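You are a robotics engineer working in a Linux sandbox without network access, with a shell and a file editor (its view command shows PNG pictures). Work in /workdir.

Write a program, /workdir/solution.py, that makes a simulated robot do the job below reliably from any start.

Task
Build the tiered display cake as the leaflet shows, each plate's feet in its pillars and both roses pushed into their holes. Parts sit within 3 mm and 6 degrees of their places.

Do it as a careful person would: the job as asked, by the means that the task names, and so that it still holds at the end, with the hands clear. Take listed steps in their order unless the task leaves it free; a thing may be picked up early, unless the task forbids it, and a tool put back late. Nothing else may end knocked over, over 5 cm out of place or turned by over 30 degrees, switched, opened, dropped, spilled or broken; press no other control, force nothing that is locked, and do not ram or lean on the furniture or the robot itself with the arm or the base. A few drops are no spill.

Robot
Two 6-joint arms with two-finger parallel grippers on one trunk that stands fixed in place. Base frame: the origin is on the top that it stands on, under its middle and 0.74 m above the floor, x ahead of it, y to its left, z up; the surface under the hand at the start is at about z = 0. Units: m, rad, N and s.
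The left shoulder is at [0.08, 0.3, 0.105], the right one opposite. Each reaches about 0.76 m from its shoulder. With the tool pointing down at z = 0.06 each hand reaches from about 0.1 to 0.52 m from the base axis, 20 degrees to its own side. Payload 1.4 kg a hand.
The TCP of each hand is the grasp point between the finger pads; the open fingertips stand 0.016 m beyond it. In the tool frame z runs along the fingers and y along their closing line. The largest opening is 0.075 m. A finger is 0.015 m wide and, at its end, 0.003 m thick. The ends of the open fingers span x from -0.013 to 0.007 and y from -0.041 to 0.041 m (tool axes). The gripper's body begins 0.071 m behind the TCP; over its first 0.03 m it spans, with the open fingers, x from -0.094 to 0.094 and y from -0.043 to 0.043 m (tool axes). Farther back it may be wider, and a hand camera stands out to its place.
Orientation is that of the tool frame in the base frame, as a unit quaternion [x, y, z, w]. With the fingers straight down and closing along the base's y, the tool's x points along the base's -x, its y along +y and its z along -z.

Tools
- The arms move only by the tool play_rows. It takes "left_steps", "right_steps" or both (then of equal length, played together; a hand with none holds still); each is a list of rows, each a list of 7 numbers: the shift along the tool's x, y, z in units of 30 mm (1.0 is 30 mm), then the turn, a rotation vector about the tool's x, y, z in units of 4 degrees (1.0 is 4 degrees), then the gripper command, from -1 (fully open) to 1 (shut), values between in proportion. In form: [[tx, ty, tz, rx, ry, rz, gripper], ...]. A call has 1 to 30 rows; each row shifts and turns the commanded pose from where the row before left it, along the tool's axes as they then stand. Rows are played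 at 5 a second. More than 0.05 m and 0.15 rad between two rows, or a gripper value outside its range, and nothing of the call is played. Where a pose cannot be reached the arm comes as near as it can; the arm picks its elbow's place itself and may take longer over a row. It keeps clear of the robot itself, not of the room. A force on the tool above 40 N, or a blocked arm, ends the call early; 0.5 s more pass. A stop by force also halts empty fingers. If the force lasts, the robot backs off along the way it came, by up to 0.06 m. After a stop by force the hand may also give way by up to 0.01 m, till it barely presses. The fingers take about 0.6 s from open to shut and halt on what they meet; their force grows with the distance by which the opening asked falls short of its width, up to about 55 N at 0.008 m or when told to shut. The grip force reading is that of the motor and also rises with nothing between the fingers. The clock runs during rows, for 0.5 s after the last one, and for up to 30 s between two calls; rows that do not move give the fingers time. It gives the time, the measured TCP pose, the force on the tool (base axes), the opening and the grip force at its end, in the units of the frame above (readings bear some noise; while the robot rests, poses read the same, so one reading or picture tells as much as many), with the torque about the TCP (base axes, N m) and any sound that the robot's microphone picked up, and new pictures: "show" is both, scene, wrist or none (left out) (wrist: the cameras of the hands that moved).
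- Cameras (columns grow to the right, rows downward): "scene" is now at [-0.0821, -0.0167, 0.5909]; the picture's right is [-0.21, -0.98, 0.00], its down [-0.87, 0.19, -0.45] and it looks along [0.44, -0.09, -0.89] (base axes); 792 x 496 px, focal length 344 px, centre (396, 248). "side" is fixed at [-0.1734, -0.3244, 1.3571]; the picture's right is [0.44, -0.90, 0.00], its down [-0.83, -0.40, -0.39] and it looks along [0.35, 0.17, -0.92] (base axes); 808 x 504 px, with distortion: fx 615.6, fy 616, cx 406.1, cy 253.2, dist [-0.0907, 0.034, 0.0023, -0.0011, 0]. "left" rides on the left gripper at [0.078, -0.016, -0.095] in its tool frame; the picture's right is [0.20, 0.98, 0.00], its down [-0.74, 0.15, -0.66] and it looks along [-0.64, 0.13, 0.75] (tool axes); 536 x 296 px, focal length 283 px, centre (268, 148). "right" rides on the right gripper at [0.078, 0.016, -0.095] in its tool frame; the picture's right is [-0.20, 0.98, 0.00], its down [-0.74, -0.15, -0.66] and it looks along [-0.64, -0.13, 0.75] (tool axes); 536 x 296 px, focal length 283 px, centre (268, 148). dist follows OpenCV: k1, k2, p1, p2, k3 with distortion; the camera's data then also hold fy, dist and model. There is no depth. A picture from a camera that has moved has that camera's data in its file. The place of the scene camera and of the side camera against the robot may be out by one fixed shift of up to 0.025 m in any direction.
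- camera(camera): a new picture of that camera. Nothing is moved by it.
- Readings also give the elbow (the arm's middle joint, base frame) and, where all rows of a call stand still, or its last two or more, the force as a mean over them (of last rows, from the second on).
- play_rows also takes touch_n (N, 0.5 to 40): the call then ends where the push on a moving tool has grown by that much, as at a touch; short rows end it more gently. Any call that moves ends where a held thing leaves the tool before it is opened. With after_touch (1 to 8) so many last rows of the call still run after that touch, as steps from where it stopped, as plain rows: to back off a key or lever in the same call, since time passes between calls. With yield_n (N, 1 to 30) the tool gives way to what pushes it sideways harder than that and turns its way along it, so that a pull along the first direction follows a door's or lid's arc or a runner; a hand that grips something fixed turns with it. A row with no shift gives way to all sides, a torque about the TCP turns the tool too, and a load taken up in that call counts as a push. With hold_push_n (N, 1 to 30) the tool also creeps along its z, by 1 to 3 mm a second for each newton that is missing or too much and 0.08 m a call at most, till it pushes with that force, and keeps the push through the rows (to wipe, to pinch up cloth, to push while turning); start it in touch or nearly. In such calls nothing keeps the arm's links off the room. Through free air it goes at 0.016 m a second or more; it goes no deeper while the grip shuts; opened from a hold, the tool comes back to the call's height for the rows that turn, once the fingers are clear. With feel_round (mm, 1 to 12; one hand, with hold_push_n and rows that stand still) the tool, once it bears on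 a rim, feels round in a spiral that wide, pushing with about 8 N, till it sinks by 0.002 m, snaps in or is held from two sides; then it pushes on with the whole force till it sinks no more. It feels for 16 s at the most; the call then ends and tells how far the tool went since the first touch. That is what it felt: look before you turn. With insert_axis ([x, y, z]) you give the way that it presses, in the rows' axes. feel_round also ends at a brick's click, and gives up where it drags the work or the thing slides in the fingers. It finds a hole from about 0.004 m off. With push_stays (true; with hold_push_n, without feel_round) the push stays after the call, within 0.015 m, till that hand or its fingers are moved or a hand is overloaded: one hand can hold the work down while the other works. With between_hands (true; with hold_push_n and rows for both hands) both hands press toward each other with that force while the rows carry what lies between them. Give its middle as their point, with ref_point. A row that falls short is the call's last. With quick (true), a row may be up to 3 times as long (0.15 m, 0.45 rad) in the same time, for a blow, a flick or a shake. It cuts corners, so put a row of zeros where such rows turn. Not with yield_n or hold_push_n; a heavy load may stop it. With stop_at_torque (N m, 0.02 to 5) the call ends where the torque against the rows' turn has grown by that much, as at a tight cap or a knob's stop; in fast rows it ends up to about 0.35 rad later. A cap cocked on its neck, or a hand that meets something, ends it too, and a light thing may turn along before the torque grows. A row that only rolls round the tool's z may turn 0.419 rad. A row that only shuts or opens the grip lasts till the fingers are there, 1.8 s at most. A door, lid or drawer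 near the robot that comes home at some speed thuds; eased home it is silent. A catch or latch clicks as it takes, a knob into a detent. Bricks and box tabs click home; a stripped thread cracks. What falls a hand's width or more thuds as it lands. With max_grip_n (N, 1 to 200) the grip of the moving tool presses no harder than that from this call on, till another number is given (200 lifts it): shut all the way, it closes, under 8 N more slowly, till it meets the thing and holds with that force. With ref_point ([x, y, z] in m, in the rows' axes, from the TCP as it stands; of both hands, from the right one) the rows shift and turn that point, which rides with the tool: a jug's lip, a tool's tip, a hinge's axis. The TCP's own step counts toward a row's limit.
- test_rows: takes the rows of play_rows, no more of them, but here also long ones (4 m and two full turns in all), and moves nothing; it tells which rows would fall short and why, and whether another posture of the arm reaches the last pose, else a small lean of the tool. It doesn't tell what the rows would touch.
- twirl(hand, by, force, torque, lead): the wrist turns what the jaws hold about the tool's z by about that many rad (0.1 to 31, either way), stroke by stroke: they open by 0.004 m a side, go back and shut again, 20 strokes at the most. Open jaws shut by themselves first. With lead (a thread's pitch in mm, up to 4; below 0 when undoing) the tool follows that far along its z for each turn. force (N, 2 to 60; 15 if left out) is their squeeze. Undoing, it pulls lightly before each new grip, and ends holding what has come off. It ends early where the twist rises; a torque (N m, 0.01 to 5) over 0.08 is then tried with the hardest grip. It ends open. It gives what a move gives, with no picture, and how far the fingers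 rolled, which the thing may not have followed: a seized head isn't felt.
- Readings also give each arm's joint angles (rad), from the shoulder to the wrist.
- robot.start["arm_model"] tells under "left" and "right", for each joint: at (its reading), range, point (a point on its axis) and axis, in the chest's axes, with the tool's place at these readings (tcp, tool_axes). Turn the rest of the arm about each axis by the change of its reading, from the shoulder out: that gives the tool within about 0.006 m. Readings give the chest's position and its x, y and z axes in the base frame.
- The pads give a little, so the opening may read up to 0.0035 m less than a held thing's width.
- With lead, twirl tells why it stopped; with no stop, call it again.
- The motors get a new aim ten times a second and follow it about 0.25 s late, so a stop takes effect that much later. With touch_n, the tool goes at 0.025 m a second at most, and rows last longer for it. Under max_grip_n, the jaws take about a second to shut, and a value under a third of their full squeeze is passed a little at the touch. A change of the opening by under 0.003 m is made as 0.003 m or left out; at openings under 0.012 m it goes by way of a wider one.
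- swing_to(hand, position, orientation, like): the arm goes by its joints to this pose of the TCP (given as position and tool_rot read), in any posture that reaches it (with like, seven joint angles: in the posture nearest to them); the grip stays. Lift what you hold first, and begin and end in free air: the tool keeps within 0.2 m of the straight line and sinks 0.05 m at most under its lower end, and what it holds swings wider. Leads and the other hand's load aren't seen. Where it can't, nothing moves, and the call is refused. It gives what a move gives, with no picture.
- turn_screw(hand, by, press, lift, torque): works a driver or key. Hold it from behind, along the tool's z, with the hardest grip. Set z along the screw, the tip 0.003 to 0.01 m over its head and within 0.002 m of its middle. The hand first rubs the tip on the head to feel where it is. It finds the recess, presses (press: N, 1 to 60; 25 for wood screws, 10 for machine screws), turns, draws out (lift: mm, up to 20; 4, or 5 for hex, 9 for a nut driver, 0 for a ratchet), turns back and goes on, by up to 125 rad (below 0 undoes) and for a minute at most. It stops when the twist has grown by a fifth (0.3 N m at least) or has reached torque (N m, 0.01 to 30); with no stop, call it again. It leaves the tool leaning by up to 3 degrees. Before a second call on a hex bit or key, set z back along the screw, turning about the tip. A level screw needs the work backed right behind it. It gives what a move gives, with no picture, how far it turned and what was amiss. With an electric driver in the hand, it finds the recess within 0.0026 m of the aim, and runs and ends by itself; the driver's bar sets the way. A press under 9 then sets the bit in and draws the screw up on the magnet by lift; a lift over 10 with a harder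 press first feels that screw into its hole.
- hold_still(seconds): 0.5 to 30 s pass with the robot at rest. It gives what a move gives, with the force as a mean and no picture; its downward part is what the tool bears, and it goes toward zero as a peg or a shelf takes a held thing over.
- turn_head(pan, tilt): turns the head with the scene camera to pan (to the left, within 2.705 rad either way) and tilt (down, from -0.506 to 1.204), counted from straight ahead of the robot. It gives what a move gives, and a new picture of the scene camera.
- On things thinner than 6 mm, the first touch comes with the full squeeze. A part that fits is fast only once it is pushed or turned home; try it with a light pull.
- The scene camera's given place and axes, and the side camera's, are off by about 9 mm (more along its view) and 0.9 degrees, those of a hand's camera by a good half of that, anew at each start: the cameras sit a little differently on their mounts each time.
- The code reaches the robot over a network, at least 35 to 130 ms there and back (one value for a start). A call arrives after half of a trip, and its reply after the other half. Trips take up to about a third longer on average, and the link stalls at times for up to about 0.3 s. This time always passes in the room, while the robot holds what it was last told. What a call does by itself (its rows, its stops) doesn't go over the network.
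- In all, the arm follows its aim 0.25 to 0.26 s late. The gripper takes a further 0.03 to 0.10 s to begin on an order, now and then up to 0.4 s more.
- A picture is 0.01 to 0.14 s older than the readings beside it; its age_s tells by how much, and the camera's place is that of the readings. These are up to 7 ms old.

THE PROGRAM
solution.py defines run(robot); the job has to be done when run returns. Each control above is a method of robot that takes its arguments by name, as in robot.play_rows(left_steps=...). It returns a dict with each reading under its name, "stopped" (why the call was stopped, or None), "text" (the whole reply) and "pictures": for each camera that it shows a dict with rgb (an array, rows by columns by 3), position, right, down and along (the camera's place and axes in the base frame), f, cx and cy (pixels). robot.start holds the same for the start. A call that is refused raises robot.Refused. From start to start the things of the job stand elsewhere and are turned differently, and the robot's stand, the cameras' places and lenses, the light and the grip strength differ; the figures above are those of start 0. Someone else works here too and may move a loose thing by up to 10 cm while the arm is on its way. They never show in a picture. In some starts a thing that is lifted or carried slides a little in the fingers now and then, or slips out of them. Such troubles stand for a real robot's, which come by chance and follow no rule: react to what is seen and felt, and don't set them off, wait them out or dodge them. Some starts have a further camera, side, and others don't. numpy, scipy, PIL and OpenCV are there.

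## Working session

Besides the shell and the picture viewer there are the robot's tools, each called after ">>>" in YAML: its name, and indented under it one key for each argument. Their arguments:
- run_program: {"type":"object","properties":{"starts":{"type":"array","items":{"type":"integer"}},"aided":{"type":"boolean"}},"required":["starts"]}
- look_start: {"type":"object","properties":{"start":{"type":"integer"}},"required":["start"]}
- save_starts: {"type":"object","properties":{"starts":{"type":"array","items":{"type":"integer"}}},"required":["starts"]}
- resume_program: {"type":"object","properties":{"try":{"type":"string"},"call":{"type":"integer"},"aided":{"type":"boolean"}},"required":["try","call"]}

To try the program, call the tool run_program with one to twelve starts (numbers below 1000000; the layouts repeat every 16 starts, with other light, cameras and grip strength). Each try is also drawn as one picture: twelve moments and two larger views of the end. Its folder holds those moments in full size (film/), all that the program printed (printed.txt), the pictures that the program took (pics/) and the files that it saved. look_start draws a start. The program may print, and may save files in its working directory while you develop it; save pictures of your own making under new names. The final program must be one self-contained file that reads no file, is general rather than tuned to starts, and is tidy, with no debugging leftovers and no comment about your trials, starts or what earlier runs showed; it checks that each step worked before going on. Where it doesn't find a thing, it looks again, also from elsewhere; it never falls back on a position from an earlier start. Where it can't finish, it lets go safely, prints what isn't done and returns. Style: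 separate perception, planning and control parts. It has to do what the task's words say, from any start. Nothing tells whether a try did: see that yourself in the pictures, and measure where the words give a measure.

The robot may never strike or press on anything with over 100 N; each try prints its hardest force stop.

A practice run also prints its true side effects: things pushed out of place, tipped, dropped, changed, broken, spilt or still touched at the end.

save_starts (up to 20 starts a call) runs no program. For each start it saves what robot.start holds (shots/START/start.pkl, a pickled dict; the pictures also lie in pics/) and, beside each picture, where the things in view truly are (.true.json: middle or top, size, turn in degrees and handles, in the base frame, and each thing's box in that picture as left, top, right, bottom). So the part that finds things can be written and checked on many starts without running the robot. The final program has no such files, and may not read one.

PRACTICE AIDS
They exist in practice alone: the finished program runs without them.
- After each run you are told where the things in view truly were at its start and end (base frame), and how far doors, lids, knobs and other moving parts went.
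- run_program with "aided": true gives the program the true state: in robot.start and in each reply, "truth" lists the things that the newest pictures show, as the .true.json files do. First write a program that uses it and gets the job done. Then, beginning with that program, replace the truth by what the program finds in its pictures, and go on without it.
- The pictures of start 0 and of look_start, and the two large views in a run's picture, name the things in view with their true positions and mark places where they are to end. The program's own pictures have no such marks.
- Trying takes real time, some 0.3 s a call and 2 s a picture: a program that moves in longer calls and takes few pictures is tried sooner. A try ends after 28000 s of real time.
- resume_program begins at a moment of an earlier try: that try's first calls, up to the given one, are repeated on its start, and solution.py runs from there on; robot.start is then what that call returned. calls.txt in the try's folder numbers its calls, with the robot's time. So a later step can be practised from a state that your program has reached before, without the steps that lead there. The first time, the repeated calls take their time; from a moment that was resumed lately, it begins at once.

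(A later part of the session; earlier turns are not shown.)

```bash
cd /workdir && cat src/c_view.py src/d_find.py
```

```text
# ======================================================================================
# Perception
# ======================================================================================

def ramp(x, low, high):
    return np.clip((x - low) / (high - low), 0, 1)


class Bulk:
    """The robot's own body as something that blocks the view."""

    def __init__(self, postures):
        """postures: an (ArmModel, joints, finger opening) for each arm."""
        self.centres = np.concatenate([arm.spheres(q, width)[arm.round] for arm, q, width in postures])
        self.radii = np.concatenate([arm.radii[arm.round] for arm, _, _ in postures])
        self.hands = [(inverse(arm.tool(q)), arm.hand_solids(width)) for arm, q, width in postures]

    def hides(self, eye, points):
        rays, towards = unit(points - eye), self.centres - eye
        along = rays @ towards.T
        hidden = (((towards ** 2).sum(1) - along ** 2 < self.radii ** 2) & (along > 1.5 * self.radii)
                  & (along < norm(points - eye)[:, None])).any(1)
        for back, solids in self.hands:
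            speed = np.einsum("spk,nk->nsp", solids[..., :3], (points - eye) @ back[:3, :3].T) + 1e-12
            crossing = (solids[..., 3] - solids[..., :3] @ apply(back, eye[None])[0]) / speed
            enter, leave = np.where(speed < 0, crossing, 0).max(2), np.where(speed > 0, crossing, 1).min(2)
            hidden |= (enter < leave).any(1)
        return hidden


class View:
    """One picture, the camera that took it, and how like each material its pixels are."""

    def __init__(self, picture, frame, bulk, balance=(0.0, 0.0)):
        self.rgb, self.frame, self.bulk, self.balance = picture["rgb"], frame, bulk, balance
        self.focal = picture["f"]
        self.middle = np.array([picture["cx"], picture["cy"]]) - 0.5
        self.size = np.array(self.rgb.shape[1::-1])
        self.slack = 0.02 * MM

    def placed(self, frame, slack=0.02 * MM):
        """The same picture from a corrected camera pose; slack is how far it may still misplace things."""
        view = copy(self)
        view.frame, view.slack = frame, slack
        return view

    def doubted(self, slack=1 * MM):
        return self.placed(self.frame, slack)

    @property
    def eye(self):
        return self.frame[:3, 3]

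    def project(self, points):
        local = (points - self.eye) @ self.frame[:3, :3]
        return self.focal * local[..., :2] / np.maximum(local[..., 2:], 1e-3) + self.middle

    def rays(self, pixels):
        flat = (np.asarray(pixels, float) - self.middle) / self.focal
        return unit(np.concatenate([flat, np.ones_like(flat[..., :1])], -1)) @ self.frame[:3, :3].T

    def on_level(self, pixels, height):
        rays = self.rays(pixels)
        return self.eye + rays * (height - self.eye[2]) / np.minimum(rays[..., 2:], -1e-3)

    def pixel_size(self, point):
        return max((point - self.eye) @ self.frame[:3, 2], 0.02) / self.focal

    def shows(self, points, things=(), border=4):
        """Which points are in the picture and hidden by neither the robot nor the things."""
        pixels = self.project(points)
        seen = ((pixels > border) & (pixels < self.size - 1 - border)).all(1) & ~self.bulk.hides(self.eye, points)
        rays, distance = unit(points - self.eye), norm(points - self.eye)
        for thing in things:
            near = seen & (norm(np.cross(thing.centre - self.eye, rays)) < thing.shape.reach)
            if near.any():
                seen[near] = thing.cast(self.eye, rays[near])[0] > distance[near] - 1 * MM
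        return seen

    @cached_property
    def colour(self):
        return cv2.GaussianBlur(self.rgb.astype(np.float32), (0, 0), 0.7)

    @cached_property
    def hue(self):
        """Tint (green to red, the same in light and shade) and warmth (blue to yellow)."""
        red, green, blue = np.log(self.colour + 4).transpose(2, 0, 1)
        return red - 1.5 * green + 0.5 * blue - self.balance[0], green - blue - self.balance[1]

    def table_balance(self):
        """This camera's colour cast, judged by the table top, which fills most of a view."""
        tint, warmth = self.hue
        table = (warmth < 0.42) & (self.colour[..., 1] > 50)
        table &= tint < np.percentile(tint[table], 20) + 0.07
        return float(np.median(tint[table])) + 0.22, float(np.median(warmth[table])) - 0.26

    @cached_property
    def contrast(self):
        """Brightness and two colour differences, weighted so that colour edges count too."""
        return cv2.transform(self.colour, np.array([[0.33, 0.34, 0.33], [2.0, -3.0, 1.0], [0.4, 0.4, -0.8]]))

    @cached_property
    def likeness(self):
        tint, warmth = self.hue
        light = self.colour.max(2)
        around = cv2.blur(cv2.dilate(light, np.ones((21, 21), np.uint8)), (9, 9))
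        maps = np.zeros((VAGUE,) + light.shape, np.float32)
        untinted = ramp(tint, -0.15, -0.07) * ramp(tint, 0.26, 0.14) * ramp(light, 35, 75)
        maps[PALE] = np.maximum(untinted * ramp(warmth, 0.56, 0.4), ramp(self.colour.min(2), 175, 205))
        maps[CREAM] = np.maximum(maps[CREAM], untinted * ramp(warmth, 0.7, 0.5))
        maps[[GOLD, RIM]] = ramp(warmth, 0.33, 0.52) * ramp(tint, 0.25, 0.1) * ramp(light, 25, 55)
        maps[[RIBBON, PETAL]] = ramp(tint, 0.15, 0.38) * ramp(warmth - 0.5 * tint, 0.4, 0.2)
        maps[DARK] = ramp(light / (around + 1), 0.8, 0.5)
        maps[WOOD] = ramp(warmth, 0.35, 0.5) * ramp(tint, 0.0, 0.08)
        maps[LEAF] = (1 - maps[PETAL]) * (1 - maps[WHITE])
        maps[SHADE] = 0.7
        return maps

    def like(self, materials, pixels):
        column, row = np.moveaxis(np.clip(np.rint(pixels).astype(int), 0, self.size - 1), -1, 0)
        return self.likeness[materials, row, column]


class Outline:
    """The edges that a thing should show in a view."""

    def __init__(self, thing, view, others=(), spacing=3.0):
        size = view.pixel_size(thing.centre)
        points, across, before, beyond = thing.shape.edges(thing.local(view.eye), spacing * size)
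        points, across = apply(thing.frame, points), across @ thing.frame[:3, :3].T
        seen = view.shows(points, others)
        self.view, self.share = view, seen.sum() / max(len(seen), 1)
        self.points, self.before, self.beyond = points[seen], before[seen], beyond[seen]
        self.pixels = view.project(self.points)
        self.ragged = (self.before == PETAL) & (self.beyond == OPEN)
        self.stands_out = np.ones(len(self.points))
        rays, pale = unit(self.points - view.eye), np.isin(self.before, PALE)
        for other in others:
            ahead = pale & (norm(np.cross(other.centre - view.eye, rays)) < other.shape.reach)
            if ahead.any():
                self.stands_out[ahead] *= ~np.isin(other.cast(view.eye, rays[ahead])[1], PALE)
        self.normals = unit(across[seen] @ view.frame[:3, :2])

    def agreement(self, pixels, step=1.6):
        """How well the colours on both sides suit each edge, were it at these pixels."""
        aside, before, beyond = step * self.normals[:, None], self.before[:, None], self.beyond[:, None]
        outside = self.view.like(np.where(beyond == OPEN, before, beyond), pixels + aside)
        return self.view.like(before, pixels - aside) * np.where(beyond == OPEN, 1 - 0.7 * outside * self.stands_out[:, None], outside)

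    def best_shift(self, reach, stride=2):
        """The shift in the picture at which the colours agree best, and how well they do."""
        steps = stride * np.arange(-(reach // stride), reach // stride + 1)
        shifts = np.c_[tuple(grid(steps, steps))]
        scores = self.agreement(self.pixels[:, None] + shifts, max(1.6, stride)).mean(0)
        best = np.argmax(scores - 0.02 * (norm(shifts) / reach) ** 2)
        return shifts[best], scores[best]

    def measure(self, reach):
        """For each edge, how far along its normal the picture has it, and how plainly."""
        offsets = np.arange(-reach - 1, reach + 1.01, 0.5)
        pixels = self.pixels[:, None] + offsets[:, None] * self.normals[:, None]
        along = (self.normals[:, ::-1] * [1, -1])[:, None]
        colours = sum(cv2.remap(self.view.contrast, (pixels + side * along).astype(np.float32), None,
                                cv2.INTER_CUBIC, borderMode=cv2.BORDER_REPLICATE) for side in (-0.7, 0.7)) / 2
        slope = norm(np.gradient(colours, 0.5, axis=1))
        left, middle, right = slope[:, :-2], slope[:, 1:-1], slope[:, 2:]
        plain = middle ** 2 / (middle ** 2 + 7.0 ** 2) * (0.1 + 0.9 * self.agreement(pixels[:, 1:-1]))
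        plain *= (middle >= left) & (middle > right)
        pick = np.arange(len(plain)), np.argmax(
            plain * middle ** 0.25 * np.exp(-0.5 * (offsets[1:-1] / reach) ** 2), 1)
        fine = np.clip((right - left)[pick] / (2 * (2 * middle - left - right)[pick] + 1e-6), -1, 1)
        return offsets[1:-1][pick[1]] + 0.5 * fine, plain[pick]


def near(frame, metres, radians, axes=np.eye(3)):
    """A belief that a pose is about this one, give or take so much along and about the axes."""
    spread = np.r_[np.broadcast_to(metres, 3), np.broadcast_to(radians, 3)]
    return lambda other: (gap(frame, other).reshape(2, 3) @ axes).ravel() / spread


def slide(thing, view, reach, others=(), normal=UP):
    """The thing moved within a plane, by up to reach, to where its colours agree best."""
    outline = Outline(thing, view, others, spacing=5)
    if len(outline.points) < 8:
        return replace(thing, score=0.0)
    pixels = max(int(reach / view.pixel_size(thing.centre)), 2)
    moved, score = outline.best_shift(pixels, max(pixels // 12, 1 + (pixels > 4)))
    ray = view.rays(view.project(thing.centre) + moved)
    centre = view.eye + ray * ((thing.centre - view.eye) @ normal) / (ray @ normal)
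    return replace(thing, frame=shift(centre - thing.centre) @ thing.frame, score=score)


def fit(thing, views, belief, others=(), reaches=(6, 4, 2.5, 2)):
    """Refines a thing's pose until its edges lie on those in the views.

    belief gives the scaled errors of a pose by what was known before. Each view may have faults: a shift,
    a widened outline and a wrong scale. The result's score tells how plainly the views show the thing there.
    """
    frame, faults = thing.frame, np.zeros((len(views), 4))
    firmness = 1 / np.ravel([[view.slack / view.pixel_size(thing.centre)] * 2 + [0.1, 0.1 * MM / thing.shape.reach]
                             for view in views])
    for reach in reaches:
        rows, misses, plainness, spreads = [np.zeros((0, 6 + faults.size))], [[]], [[]], [[]]
        outlines = [Outline(replace(thing, frame=frame), view, others) for view in views]
        counts = [len(outline.points) for outline in outlines]
        for n, (view, outline) in enumerate(zip(views, outlines)):
            if not counts[n]:
                continue
            by_faults = np.zeros((len(outline.points),) + faults.shape)
            by_faults[:, n] = np.c_[outline.normals, outline.beyond == OPEN,
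                                    ((outline.pixels - outline.pixels.mean(0)) * outline.normals).sum(1)]
            outline.pixels = outline.pixels + (by_faults[:, n] @ faults[n])[:, None] * outline.normals
            local = (outline.points - view.eye) @ view.frame[:3, :3]
            slope = np.c_[outline.normals, -(outline.normals * local[:, :2]).sum(1) / local[:, 2]]
            slope = view.focal * slope / local[:, 2:] @ view.frame[:3, :3].T
            rows.append(np.c_[slope, np.cross(outline.points - frame[:3, 3], slope), by_faults.reshape(len(slope), -1)])
            miss, plain = outline.measure(reach)
            misses.append(miss)
            plainness.append(plain)
            spreads.append(0.7 + outline.ragged * 1.5 * MM / view.pixel_size(thing.centre))
        rows, misses, plainness, spreads = (np.concatenate(x) for x in (rows, misses, plainness, spreads))
        if len(rows) < 12:
            return replace(thing, score=0.0, marks=[np.zeros(0)] * len(views))
        doubt = belief(frame)
        doubt_rows = np.array([belief(nudge(frame, d)) - doubt for d in 1e-5 * np.eye(6)]).T / 1e-5
        known = np.diag(np.r_[np.ones(6), firmness ** 2])
        known[:6, :6] += doubt_rows.T @ doubt_rows
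        pull = -np.r_[doubt_rows.T @ doubt, firmness ** 2 * faults.ravel()]
        left = misses
        for scale in reach * np.array([0.7, 0.4, 0.3]):
            weights = plainness / (1 + (left / scale) ** 2) / spreads ** 2
            information = rows.T @ (weights[:, None] * rows) + known
            step = np.linalg.solve(information, rows.T @ (weights * misses) + pull)
            left = misses - rows @ step
        frame, faults = nudge(frame, step[:6]), faults + step[6:].reshape(faults.shape)
    marks = plainness * np.exp(-0.5 * (left / 1.2) ** 2)
    return replace(thing, frame=frame, score=float(marks.mean()), marks=np.split(marks, np.cumsum(counts)[:-1]),
                   covariance=np.linalg.inv(information)[:6, :6])


# The stretch of table (x, y) on which things are looked for.
AREA = np.array([[-0.06, -0.68], [0.62, 0.6]])
QUARTER = np.arange(-45, 45, 15) * DEG
DOWN = unit([[0.01, 0, -1]])


def best(things):
    return max(things, key=lambda thing: thing.score, default=None)


def area_spots(spacing):
    return np.c_[tuple(grid(*(np.arange(low, high, spacing) for low, high in AREA.T), [0.0]))]


def find_fixture(shape, view, yaws, height=0.0, lean=0.0, others=(), unsure=0.001):
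    """Searches the whole table for a large thing that stands at a known height."""
    base = pose(turn(1, lean), UP * height)
    mark = apply(base, (shape.middle if lean else UP * shape.top)[None])
    spots = area_spots(0.05)
    spots = spots[view.shows(spots + mark, others) & (view.like(shape.material, view.project(spots + mark)) > 0.5)]
    guesses = [slide(Thing(shape, pose(turn(2, yaw), spot) @ base), view, 0.035, others)
               for spot in spots for yaw in yaws]
    guesses.sort(key=lambda thing: -thing.score)
    return best(fit(guess, [view], near(guess.frame, [0.02, 0.02, unsure], [unsure, unsure, 0.2]), others, (10, 7, 4, 2.5, 2))
                for guess in guesses[:4])


def resting_poses(shape, spot):
    """The ways in which a small part can rest with its middle over a spot."""
    for tilt in np.array((0, 54, 84, 180) if shape is ROSE else (0, 90, 180)) * DEG:
        radius, height = (shape.profile - shape.middle[1:]).T
        lift = (radius * np.sin(tilt) - height * np.cos(tilt)).max()
        for azimuth in np.arange(0, 360, 30 if shape is ROSE else 15) * DEG if 0 < tilt < 3 else [0.0]:
            yield axis_frame(ring(np.sin(tilt), np.cos(tilt), azimuth), spot + UP * lift) @ shift(-shape.middle)


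def resting_belief(thing, height=3 * MM):
    """A belief that a part keeps its tilt and height, which gives way to plain evidence."""
    def belief(frame):
        moved = Thing(thing.shape, frame).centre - thing.centre
        turned = gap(thing.frame, frame)[3:]
        firm = np.r_[moved[2] / height, turned[:2] / (1.5 * DEG)]
        return np.r_[moved[:2] / 0.01, turned[2] / 0.3, 2 * np.arcsinh(firm / 2)]
    return belief


def part_name(thing, view):
    if thing.shape is not ROSE:
        return "tall pillar" if thing.shape is TALL else "short pillar"
    column, row = np.rint(view.project(thing.at(UP * 0.012))).astype(int)
    half = int(0.016 / view.pixel_size(thing.centre))
    patch = np.s_[max(row - half, 0):row + half, max(column - half, 0):column + half]
    weights = view.likeness[PETAL][patch] * view.colour[patch][..., 0] + 1e-6
    return "red rose" if np.average(view.hue[0][patch], weights=weights) > 1.15 else "pink rose"


def backdrop(eye, rays, things):
    """How far each ray goes before it meets one of the things or the table, and what it meets."""
    distances, materials = eye[2] / np.maximum(-rays[:, 2], 1e-3), np.full(len(rays), OPEN)
    for thing in things:
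        ahead = np.flatnonzero(norm(np.cross(thing.centre - eye, rays)) < thing.shape.reach)
        distance, material = thing.cast(eye, rays[ahead])
        nearer = distance < distances[ahead]
        distances[ahead[nearer]], materials[ahead[nearer]] = distance[nearer], material[nearer] if thing.shape in FACES else VAGUE
    return distances, materials


def levels_under(view, pixel, fixtures):
    """The heights of the faces on which a part that is seen at a pixel may lie."""
    levels = []
    for level in [0.0] + [thing.frame[2, 3] + face for thing in fixtures for face in FACES.get(thing.shape, ())]:
        spot = view.on_level(pixel, level + 0.012)
        drop = backdrop(spot, DOWN, fixtures)[0][0]
        if abs(drop - 0.012) < 3 * MM and all(thing.shape.distance(thing.local(spot)) > -8 * MM for thing in fixtures):
            levels.append(level)
    return levels or [0.0]


# What gives a part away: a material, the shapes that have it, the backdrops that hide it, and its least half width.
CLUES = [(PETAL, [ROSE], [RIBBON, VAGUE], 4 * MM), (WHITE, [TALL, SHORT], PALE + [VAGUE, DARK], 4 * MM)]
# On a cake, only its gold band shows a pillar.
CLUES_ON_CAKE = {ROSE: CLUES, **{shape: CLUES + [(GOLD, [shape], [OPEN, WOOD, GOLD, RIM, DARK, VAGUE], 1 * MM)]
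                                 for shape in (TALL, SHORT)}}


def find_parts(view, fixtures, farthest=1.0, clues=CLUES):
    """The pillars and roses that a view shows."""
    step = 2
    pixels = np.stack(np.meshgrid(*(np.arange(0, n, step) for n in view.size)), -1)
    rays = view.rays(pixels)
    distance, behind = (x.reshape(pixels.shape[:2]) for x in backdrop(view.eye, rays.reshape(-1, 3), fixtures))
    ground = view.eye + distance[..., None] * rays
    inside = (((ground[..., :2] > AREA[0]) & (ground[..., :2] < AREA[1])).all(-1) & (norm(ground) > 0.07)
              & (distance < farthest))
    inside[inside] = view.shows(ground[inside])
    found, light = [], ndimage.gaussian_filter(view.colour[::step, ::step, 0], 2) ** 2
    for material, shapes, alike, thinnest in clues:
        mask = ndimage.binary_fill_holes((view.likeness[material, ::step, ::step] > 0.6) & ndimage.binary_erosion(
            inside & ~np.isin(behind, alike), iterations=2))
        for _ in range(24 if material == WHITE else 4):
            for part in found:
                covered = np.zeros_like(mask)
                covered[mask] = part.cast(view.eye, rays[mask])[1] != OPEN
                mask &= ~ndimage.binary_dilation(covered, iterations=2)
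            thickness = ndimage.distance_transform_edt(mask) * step * distance / view.focal
            seed = np.unravel_index(np.argmax(ndimage.gaussian_filter(thickness, 1) * (thickness >= thinnest) * light), mask.shape)
            if thickness[seed] < thinnest:
                break
            apart = norm(rays - rays[seed]) * distance[seed]
            pixel = pixels[mask & (apart < (0.012 if material == GOLD else 0.03))].mean(0)
            part = explain_patch([view], pixel, shapes, fixtures + found, levels_under(view, pixel, fixtures), material == GOLD)
            mask &= apart > 0.01
            if part.score > 0.42 and all(norm(part.centre - other.centre) > 0.014 for other in found + fixtures):
                found.append(part)
    return found


def explain_patch(views, pixel, shapes, others, levels, is_band=False):
    """The part and pose that best account for a patch of the first view, and suit the other views."""
    fits = []
    for level in levels:
        guesses = []
        for shape in shapes:
            for frame in resting_poses(shape, UP * level):
                guess = Thing(shape, frame)
                mark = guess.at(UP * (shape.top - 6 * MM)) if is_band else guess.centre
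                guess = guess.moved(shift(views[0].on_level(pixel, mark[2]) - mark))
                guess = slide(guess, views[0], 0.01 if is_band else 0.018, others)
                guess.score += sum(slide(guess, view, 2.5 * MM, others).score for view in views[1:])
                guesses.append(guess)
        guesses.sort(key=lambda thing: -thing.score)
        fits += [fit(guess, views, resting_belief(guess), others, (4, 2.5, 1.5)) for guess in guesses[:12 if is_band else 5]]
    return best(replace(part, score=part.score * min(1.0, 0.3 + Outline(part, views[0], others).share),
                        name=part_name(part, views[0])) for part in fits)
```

```bash
cd /workdir && cat src/e_calibrate.py src/f_space.py src/h_control.py
```

```text
def end_to_end(load):
    return load.shape in (TALL, SHORT) and abs(load.axis[1]) > 0.7


def between_pads(load):
    """A small part as closing fingers leave it: centred between them and squared up by them."""
    axis = unit(load.axis * ([0, 1, 0] if end_to_end(load) else [1, 0, 1]))
    turned = rot(np.cross(load.axis, axis)) @ load.frame[:3, :3]
    return replace(load, frame=pose(turned, load.centre * [1, 0, 1]) @ shift(-load.shape.middle))


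def likely_slips(part, tool, views, others, swivels):
    """For each swivel of a part between the pads, the slide along them at which the views' colours suit it best."""
    slides = MM * np.c_[tuple(grid(range(-12, 13, 2), [-1.5, 0, 1.5], range(-16, 25, 2)))] @ tool[:3, :3].T
    for swivel in swivels:
        turned, marks = part.moved(tool @ pose(turn(1, swivel)) @ inverse(tool)), -200 * norm(slides)
        for view in views:
            outline = Outline(turned, view, others, spacing=5)
            step = max(1.6, 1.2 * MM / view.pixel_size(part.centre))
            marks += (outline.agreement(view.project(outline.points[:, None] + slides), step) - 0.2).sum(0)
        yield replace(turned.moved(shift(slides[marks.argmax()])), score=marks.max())


def find_held(part, tool, views, others):
    """The pose of a part in a hand, where it may have slid or swivelled."""
    is_tier = part.shape in STANDS
    spread = (2 * MM, 2 * DEG) if is_tier else (MM * np.array([2, 1.5, 2]), DEG * np.array([2, 4, 2]), tool[:3, :3])

    def refined(guess):
        return fit(guess, views, near(guess.frame, *spread), others, (8, 5, 3, 2))

    guesses = sorted(likely_slips(part, tool, views, others, np.linspace(-1, 1, 11) * (15 if is_tier else 35) * DEG),
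                     key=lambda guess: -guess.score)
    unmoved, slipped = refined(part), max(map(refined, guesses[:4]), key=lambda thing: thing.support)
    plainer = slipped.support > 1.1 * unmoved.support + 5 and slipped.score > unmoved.score
    return slipped if plainer and (slipped.scores > 0.3).sum() >= (1 if is_tier else 2) else unmoved


def find_fingertips(views, model, width):
    """The pixels of both fingertips: the ends of what is dark in all of a hand's pictures."""
    zoom, camera = 4, views[0].placed(model.mount)
    light = np.mean([view.colour[..., 1] for view in views], 0)
    around = cv2.blur(cv2.morphologyEx(light, cv2.MORPH_CLOSE, np.ones((45, 45), np.uint8)), (9, 9))
    dark = cv2.resize(light / around, None, fx=zoom, fy=zoom) < 0.56
    pixels = (np.stack(np.meshgrid(*map(np.arange, dark.shape[::-1])), -1) + 0.5) / zoom - 0.5
    expected = camera.project(model.fingertips(width))
    across = unit(expected[0] - expected[1])
    upward, tips = np.array([across[1], -across[0]]), []
    for guess in expected:
        labels, count = ndimage.label(dark & (norm(pixels - guess) < 50))
        if not count:
            return None
        finger = pixels[labels == 1 + np.argmax(np.bincount(labels.ravel())[1:])]
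        height = finger @ upward
        tips.append(finger[height > height.max() - 2].mean(0) + upward)
    return np.array(tips)


class Calibration:
    """Finds the errors of each arm's readings and camera mount from its pictures of the tiers, which stand level."""

    SPREAD = np.r_[[20 * MM] * 3, DEG * np.array([0.4, 1.5, 0.4, 0.3, 0.6, 0.3, 3, 2, 2]), [5 * MM] * 3, [0.5 * DEG] * 3, [0.4] * 3]

    def __init__(self, models, homes):
        """homes: for each arm, a read pose at which the read position is nearly true."""
        self.models, self.homes, self.mounts = models, homes, [model.mount for model in models]
        self.reset()

    def reset(self):
        self.first_guesses, self.marks, self.tips = {}, {}, {}
        self.sightings = {model: [] for model in self.models}
        self.values = np.zeros(len(self.models) * len(self.SPREAD))
        self.errors(self.values)

    def mark(self, tier):
        self.first_guesses[tier.shape] = self.marks[tier.shape] = tier
        self.values = np.r_[self.values, 0, 0, 0]

    def add(self, model, read_pose, lag, view, tier):
        to_camera = np.kron(np.eye(2), view.frame[:3, :3].T)
        covariance = to_camera @ tier.covariance @ to_camera.T + np.diag(np.repeat([0.4 * MM, 0.1 * DEG], 3) ** 2)
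        self.sightings[model].append(
            (read_pose, lag, tier.shape, inverse(view.frame) @ tier.frame, np.linalg.inv(np.linalg.cholesky(covariance))))

    def errors(self, values):
        """Applies the values to the models, and tells how badly they then explain what was seen."""
        of_arms, of_marks = np.split(values, [len(self.models) * len(self.SPREAD)])
        for tier, (x, y, yaw) in zip(self.first_guesses.values(), 0.03 * of_marks.reshape(-1, 3)):
            self.marks[tier.shape] = replace(tier, frame=nudge(tier.frame, np.r_[x, y, 0, 0, 0, yaw]))
        errors = []
        for model, home, mount, x in zip(self.models, self.homes, self.mounts, of_arms.reshape(len(self.models), -1) * self.SPREAD):
            model.skew, model.mount = nudge(home, x[:6]) @ inverse(home), nudge(mount, x[12:18])
            model.offsets, model.softness = x[6:12], 1 + x[18:]
            errors.append(gap(home, model.tool(model.true_joints(model.motors(home))))[:3] / (2 * MM))
            if self.sightings[model]:
                read_poses, lags, shapes, seen, scale = map(np.array, zip(*self.sightings[model]))
                cameras = model.tool(model.true_joints(np.nan_to_num(model.motors(read_poses)) + lags)) @ model.mount
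                expected = inverse(cameras) @ np.array([self.marks[shape].frame for shape in shapes])
                errors += list(np.einsum("nij,nj->ni", scale, gap(seen, expected)))
            if model in self.tips:
                view, width, pixels = self.tips[model]
                errors += list((view.placed(model.mount).project(model.fingertips(width)) - pixels) / 0.7)
        return np.r_[values, 3 * np.arcsinh(np.concatenate(errors) / 3)]

    def solve(self):
        self.values = least_squares(self.errors, self.values, ftol=1e-3).x
        return float(np.sqrt(np.mean(self.errors(self.values)[len(self.values):] ** 2)))


# ======================================================================================
# Planning
# ======================================================================================

WIDEST = 0.075
POLE = [Thing(drum(50, 0, 75), shift([0.0, 0.0, 0.0])), Thing(drum(30, 0, 600), shift([-0.02, 0.0, 0.0])),
        Thing(drum(70, 0, 600), shift([-0.085, 0.0, 0.0])), Thing(drum(110, 500, 700), shift([-0.06, 0.0, 0.0]))]
ARM_FEET = [Thing(Board((100, 220, 80), VAGUE), shift([0.05, y, 0.0])) for y in (0.3, -0.3)]


class Space:
    """All that one arm, with a given opening and load, has to keep clear of."""

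    # The gap wanted at close work by the base, upper arm, forearm, wrist, hand, fingers and load.
    WANTED = MM * np.array([1, 22, 22, 20, 12, 5, 5])
    FARTHEST = 0.68

    def __init__(self, model, things, other_arm, width=WIDEST, load=None, floor=0.0):
        self.model, self.things, self.other_arm = model, list(things) + POLE + ARM_FEET, other_arm
        self.width, self.load, self.floor = width, load, floor
        self.radii, self.group = model.radii, model.group
        if load:
            self.radii = np.r_[self.radii, load.shape.spheres[1]]
            self.group = np.r_[self.group, np.full(len(load.shape.spheres[1]), 6)]

    def spheres(self, q):
        centres = self.model.spheres(q, self.width)
        if not self.load:
            return centres
        return np.concatenate([centres, apply(self.model.tool(q), self.load.at(self.load.shape.spheres[0]))], -2)

    def gaps(self, q):
        """For each posture, the gap between each sphere of the arm and what is nearest to it."""
        centres = self.spheres(np.atleast_2d(q))
        gaps = np.minimum(centres[..., 2] + 3.5 * MM * (self.group == 5), self.FARTHEST - centres[..., 0])
        for thing in self.things:
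            close = ((centres - thing.centre) ** 2).sum(-1) < (thing.shape.reach + self.radii + 0.03) ** 2
            close &= self.group > (thing in ARM_FEET)
            if close.any():
                gaps[close] = np.minimum(gaps[close], thing.shape.distance(thing.local(centres[close])))
        own = self.group < 2
        for which, others, radii in [(self.group > 2, centres[:, own], self.radii[own]),
                                     *([(self.group > 0, *self.other_arm)] if self.other_arm else [])]:
            gaps[:, which] = np.minimum(gaps[:, which], (distances(centres[:, which], others) - radii).min(-1))
        return np.where(self.group > 0, gaps - self.radii, 1.0)

    def crowded(self, q):
        """Whether the other arm would be in the way of work in this posture."""
        return (distances(self.spheres(q), self.other_arm[0]) - self.other_arm[1] - self.radii[:, None]).min() < 0.06

    def room(self, q, wanted=None):
        """For each posture, the tightest gap as a share of the gap wanted; below 0 if out of reach."""
        q = np.atleast_2d(q)
        wanted = self.WANTED[self.group] if wanted is None else wanted
        room = np.full(len(q), -9.0)
        usable = np.flatnonzero(self.model.slack(q) > 0.03)
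        for first in range(0, len(usable), 200):
            some = usable[first:first + 200]
            room[some] = (self.gaps(q[some]) / wanted).min(1)
        return room

    def route(self, start, goal, margin=0.022):
        """Corners of a way through joint space that stays clear and above the floor, or None (RRT-connect).

        Near its ends the way may be as tight as they are.
        """
        ends = np.array([start, goal])
        end_gaps, end_centres, least_slack = self.gaps(ends), self.spheres(ends), min(self.model.slack(ends).min() - 0.02, 0.02)

        def free(a, b):
            q = np.linspace(a, b, 2 + int(np.abs(b - a).max() / 0.035))
            centres = self.spheres(q)
            gone = norm(centres - end_centres[:, None])
            lowest = np.minimum((end_centres[:, None, :, 2] - 3 * MM + 0.15 * gone).min(0), self.floor + self.radii)
            return ((centres[..., 2] >= lowest)[:, self.group > 2].all() and self.model.slack(q).min() > least_slack
                    and (self.gaps(q) >= np.minimum((end_gaps[:, None] - 2 * MM + 0.1 * gone).min(0), margin)).all())

        if free(start, goal):
            return [goal]
        random, trees = np.random.default_rng(len(self.model.shunned)), [[[start]], [[goal]]]
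        for attempt in range(1500):
            grown, other = trees[attempt % 2], trees[1 - attempt % 2]
            target = np.clip(start + random.random() * (goal - start) + random.normal(0, 0.3 + attempt / 500, 6),
                             self.model.LOW + [0.1, 0.1, 0.6, 0.1, 0.1, 0.1], self.model.HIGH - 0.1)
            branch = min(grown, key=lambda way: norm(way[-1] - target))
            corner = branch[-1] + (target - branch[-1]) * min(1.0, random.uniform(0.1, 0.7) / norm(target - branch[-1]))
            if not free(branch[-1], corner):
                continue
            grown.append(branch + [corner])
            rest = min(other, key=lambda way: norm(way[-1] - corner))
            if free(corner, rest[-1]):
                way = (grown[-1] + rest[::-1])[::1 if attempt % 2 == 0 else -1]
                corners, at = [], 0
                while at < len(way) - 1:
                    at = next(n for n in range(len(way) - 1, at, -1) if n == at + 1 or free(way[at], way[n]))
                    corners.append(way[at])
                return corners
        return None


def distances(a, b):
    """Distances between all points of a and all points of b."""
    squares = (a ** 2).sum(-1)[..., None] + (b ** 2).sum(-1)[..., None, :] - 2 * a @ np.swapaxes(b, -1, -2)
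    return np.sqrt(np.maximum(squares, 0))


def effort(q, start):
    return norm((q - start) * [1, 1, 1, 0.6, 0.6, 0.4])


def viewpoints(space, target, ranges, elevations, margin=0.025, asides=(0,)):
    """Postures in which the hand's camera has the target ahead of the fingers, and its poses there."""
    azimuth, elevation, distance, roll, aside = grid(np.arange(0, 360, 20) * DEG, np.array(elevations) * DEG, ranges,
                                                     np.arange(0, 360, 30) * DEG, np.array(asides) * DEG)
    outward = ring(np.cos(elevation), np.sin(elevation), azimuth)
    cameras = axis_frame(-outward, target + distance[:, None] * outward) @ pose(turn(2, roll) @ turn(1, aside) @ turn(0, -9 * DEG))
    q = space.model.solve(cameras @ inverse(space.model.mount))
    good = (space.room(q, margin) > 1) & (space.model.slack(q) > 0.08)
    good[good] = (space.spheres(q[good])[..., 2] - space.radii)[:, space.group > 2].min(1) > space.floor
    return q[good], cameras[good]


def varied(postures, count, start):
    """Some postures that differ as much as they can, in an order that keeps the ways short."""
    chosen = list(postures[np.argsort(effort(postures, start))[:1]])
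    while len(chosen) < min(count, len(postures)):
        chosen.append(postures[np.argmax(effort(postures[:, None], np.array(chosen)).min(1))])
    while chosen:
        start = chosen.pop(int(np.argmin(effort(np.array(chosen), start))))
        yield start


# ======================================================================================
# Control
# ======================================================================================

class Setback(Exception):
    """A step did not go as planned; the job looks again and tries anew."""


class Blocked(Setback):
    """An arm could not get to where it was sent, but touched nothing."""


class Arm:
    """Moves one arm through rows, and corrects the lag of its soft joints by the readings."""

    FRICTION = DEG * np.array([0.2, 0.45, 0.35, 0.4, 0.5, 0.4])
    USUAL_LEAD = DEG * np.array([0, -0.3, -0.4, -0.3, 0, 0])
    WAIST_PLAY = np.array([0.002, 0, 0, 0, 0, 0])

    def __init__(self, rig, hand):
        self.rig, self.hand, self.model = rig, hand, ArmModel(hand)
        self.first_picture = rig.robot.start["pictures"][hand]
        self.model.mount = inverse(self.read_pose) @ picture_frame(self.first_picture)
        self.command = self.last_pose = self.read_pose
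        self.heading, self.lag, self.lead = np.zeros((3, 6))
        self.opening = self.width
        self.load, self.weight, self.way_out = None, 0.0, None

    def read(self, name):
        return np.array(self.rig.reading[f"{self.hand}_{name}"])

    @property
    def read_pose(self):
        return pose(Rotation.from_quat(self.read("tool_rot")).as_matrix(), self.read("position"))

    def follow(self):
        """Takes in a new reading. No weight loads the waist, so it trails its motor by the gears' play."""
        before, now = self.model.motors(np.array([self.last_pose, self.read_pose]))
        self.lag, self.last_pose = np.clip(self.lag + before - now, -self.WAIST_PLAY, self.WAIST_PLAY), self.read_pose

    @property
    def q(self):
        return self.model.true_joints(self.model.motors(self.read_pose) + self.lag)

    @property
    def aim(self):
        return self.model.motors(self.command) + self.model.offsets

    @property
    def tool(self):
        return self.model.tool(self.q)

    @property
    def width(self):
        return float(self.read("width"))

    @property
    def held(self):
        return self.load.moved(self.tool)

    @property
    def holds(self):
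        return bool(self.load) and self.width > (1.5 if self.load.shape in STANDS else 4) * MM

    def anchor(self):
        """Makes the robot's commanded pose and this arm's idea of it one and the same."""
        self.weight *= self.holds
        self.command = self.model.as_read(self.aim_for(self.q))
        with suppress(self.rig.robot.Refused):
            self.rig.take(self.rig.robot.swing_to(
                hand=self.hand, position=self.command[:3, 3].tolist(), like=self.read("joint angles").tolist(),
                orientation=Rotation.from_matrix(self.command[:3, :3]).as_quat().tolist()))

    def play(self, corners, pace=0.01, rest=0, **options):
        """Goes through the joint corners at up to pace metres a row, and then rests for some rows."""
        aims = [self.aim]
        for corner in corners:
            steps = gap(*(self.model.tool(np.linspace(aims[-1], corner, 21))[part] for part in (np.s_[:-1], np.s_[1:])))
            length = 20 * max(norm(steps[:, :3]).max(), norm(steps[:, 3:]).max() / 4)
            change = corner - aims[-1]
            self.heading = np.where(np.abs(change) > 1e-4, np.sign(change), self.heading)
            aims += list(np.linspace(aims[-1], corner, 2 + int(length / pace))[1:])
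        aims += [aims[-1]] * rest
        tools = self.model.as_read(np.array(aims))
        steps = gap(np.eye(4), inverse(tools[:-1]) @ tools[1:]) / np.repeat([0.03, 4 * DEG], 3)
        rows = np.c_[steps, np.full(len(steps), np.clip(1 - 2 * self.opening / WIDEST, -1, 1))].round(9)
        for first in range(0, len(rows), 30):
            self.rig.take(self.rig.robot.play_rows(**{f"{self.hand}_steps": rows[first:first + 30].tolist()}, **options))
            stopped = self.rig.reading["stopped"]
            if stopped or "out of reach" in self.rig.reading["text"]:
                self.anchor()
                raise (Setback if stopped else Blocked)(f"the {self.hand} arm's move ended early: {stopped or 'out of reach'}")
        self.command = tools[-1]

    def aim_for(self, q, force=0.0):
        """The command that holds the arm in a posture while its load bears down on something with a force."""
        if not self.load:
            return q + self.lead
        point = apply(self.model.tool(q), self.load.centre[None])[..., 0, :]
        return q + self.lead + yielding(self.model, q, point, (self.weight - force) * UP)

    def learn_lead(self):
        """Notes how far the command is ahead of the arm, which must be at rest in free air, and how much of that is the load's doing."""
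        if self.weight:
            sag = (self.aim_for(self.q) - self.aim_for(self.q, 1.0)) / self.FRICTION
            unusual = (self.lead + self.aim - self.aim_for(self.q) - self.USUAL_LEAD) / self.FRICTION
            self.weight = float(np.clip(self.weight + sag @ unusual / (sag @ sag + 3), 0.3, 6))
        self.lead = np.clip(self.lead + self.aim - self.aim_for(self.q), -5 * self.FRICTION, 5 * self.FRICTION)

    def travel(self, space, goal, pace=0.03):
        corners = space.route(self.q, goal) or space.route(self.q, goal, margin=0.008)
        if not corners:
            raise Blocked(f"the {self.hand} arm has no clear way")
        eased, self.lead, self.way_out = [], self.USUAL_LEAD, None
        for start, end in zip([self.q] + corners, corners):
            share = min(0.2, 0.03 / max(np.abs(end - start).max(), 1e-6))
            eased += [start + k * (end - start) for k in (share, 0.5, 1 - 2 * share, 1 - 0.5 * share, 1)]
        self.play(self.aim_for(np.array(eased)), pace, rest=1)
        self.learn_lead()

    def glide(self, goal, pace=0.008):
        """Moves the tool along a straight line. Friction changes sides in the joints that turn back."""
        start = self.tool
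        way = gap(start, goal)
        count = 1 + int(max(norm(way[:3]), norm(way[3:]) / 4) / pace)
        q = self.model.solve(np.array([nudge(start, way * n / count) for n in range(1, count + 1)]))
        if not (self.model.slack(q) > -0.02).all():
            self.model.shunned.append(self.q)
            raise Blocked(f"a straight move of the {self.hand} arm leaves its reach")
        turning_back = np.clip((self.q - q) * self.heading, 0, self.FRICTION)
        self.play(self.aim_for(q) - self.heading * turning_back, 1.5 * pace, rest=1)

    def settle(self, goal, tolerance=0.5 * MM, point=np.zeros(3)):
        """Corrects the command until the tool, and above all a point on it, rests at the goal."""
        q = self.model.solve(goal)
        for gain in (1.0, 0.9, 0.7, 0.6, 0.5, 0.5):
            miss = gap(self.tool @ shift(point), goal @ shift(point))
            settled = max(norm(miss[:3] / tolerance), norm(miss[3:] / tolerance) / 20) < 1
            if settled or norm(miss[:3]) > 0.025 or not np.isfinite(q).all():
                break
            change = np.where(np.abs(q - self.q) > 0.03 * DEG, q - self.q, 0)
            self.play([self.aim + gain * (change - self.heading * self.FRICTION * (change * self.heading < 0))], rest=1)
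        self.learn_lead()

    def reach(self, goal, pace=0.008, **settling):
        self.glide(goal, pace)
        self.settle(goal, **settling)

    def withdraw(self):
        """Goes back along the straight line by which the hand went in among things."""
        if self.way_out is not None:
            self.glide(self.way_out, 0.006)
        self.way_out = None

    def press(self, goal, force):
        """Pushes the load straight down with a force, on the upright line through the goal."""
        q = self.model.solve(shift(UP * (self.tool[2, 3] - goal[2, 3] - 1 * MM)) @ goal)
        self.play([self.aim_for(q if np.isfinite(q).all() else self.q, force)], rest=2)

    def bear(self, weight):
        """Takes the load's weight over, or hands it back, without moving."""
        self.weight = weight
        self.play([self.aim_for(self.q)], rest=1)

    def open(self, width=WIDEST):
        self.opening, self.load, self.weight = width, None, 0.0
        if abs(self.width - width) > 2 * MM:
            self.play([], rest=2, max_grip_n=200)

    def grip(self, force):
        self.opening = 0.0
        self.play([], rest=4, max_grip_n=force)


def picture_frame(picture):
    axes = np.c_[picture["right"], picture["down"], picture["along"]]
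    return pose(Rotation.from_matrix(axes).as_matrix(), picture["position"])


class Rig:
    """The robot: its two arms and its cameras."""

    def __init__(self, robot):
        self.robot, self.reading = robot, robot.start
        self.left, self.right = self.arms = [Arm(self, hand) for hand in HANDS]
        self.balances = {name: View(robot.start["pictures"][name], None, None).table_balance()
                         for name in HANDS + ("scene",)}

    def take(self, reading):
        self.reading = reading
        for arm in self.arms:
            arm.follow()

    def arm(self, hand):
        return self.arms[HANDS.index(hand)]

    def other(self, arm):
        return self.right if arm is self.left else self.left

    def turn_head(self, aside):
        pan, tilt = self.robot.start["head pan, tilt"]
        self.robot.turn_head(pan=pan + aside, tilt=tilt)

    def look(self, arm=None):
        """A new view from an arm's camera, or from the head's."""
        name = arm.hand if arm else "scene"
        picture = self.robot.camera(camera=name)["pictures"][name]
        frame = arm.tool @ arm.model.mount if arm else picture_frame(picture)
        return View(picture, frame, Bulk([(a.model, a.q, a.width) for a in self.arms]), self.balances[name])
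```

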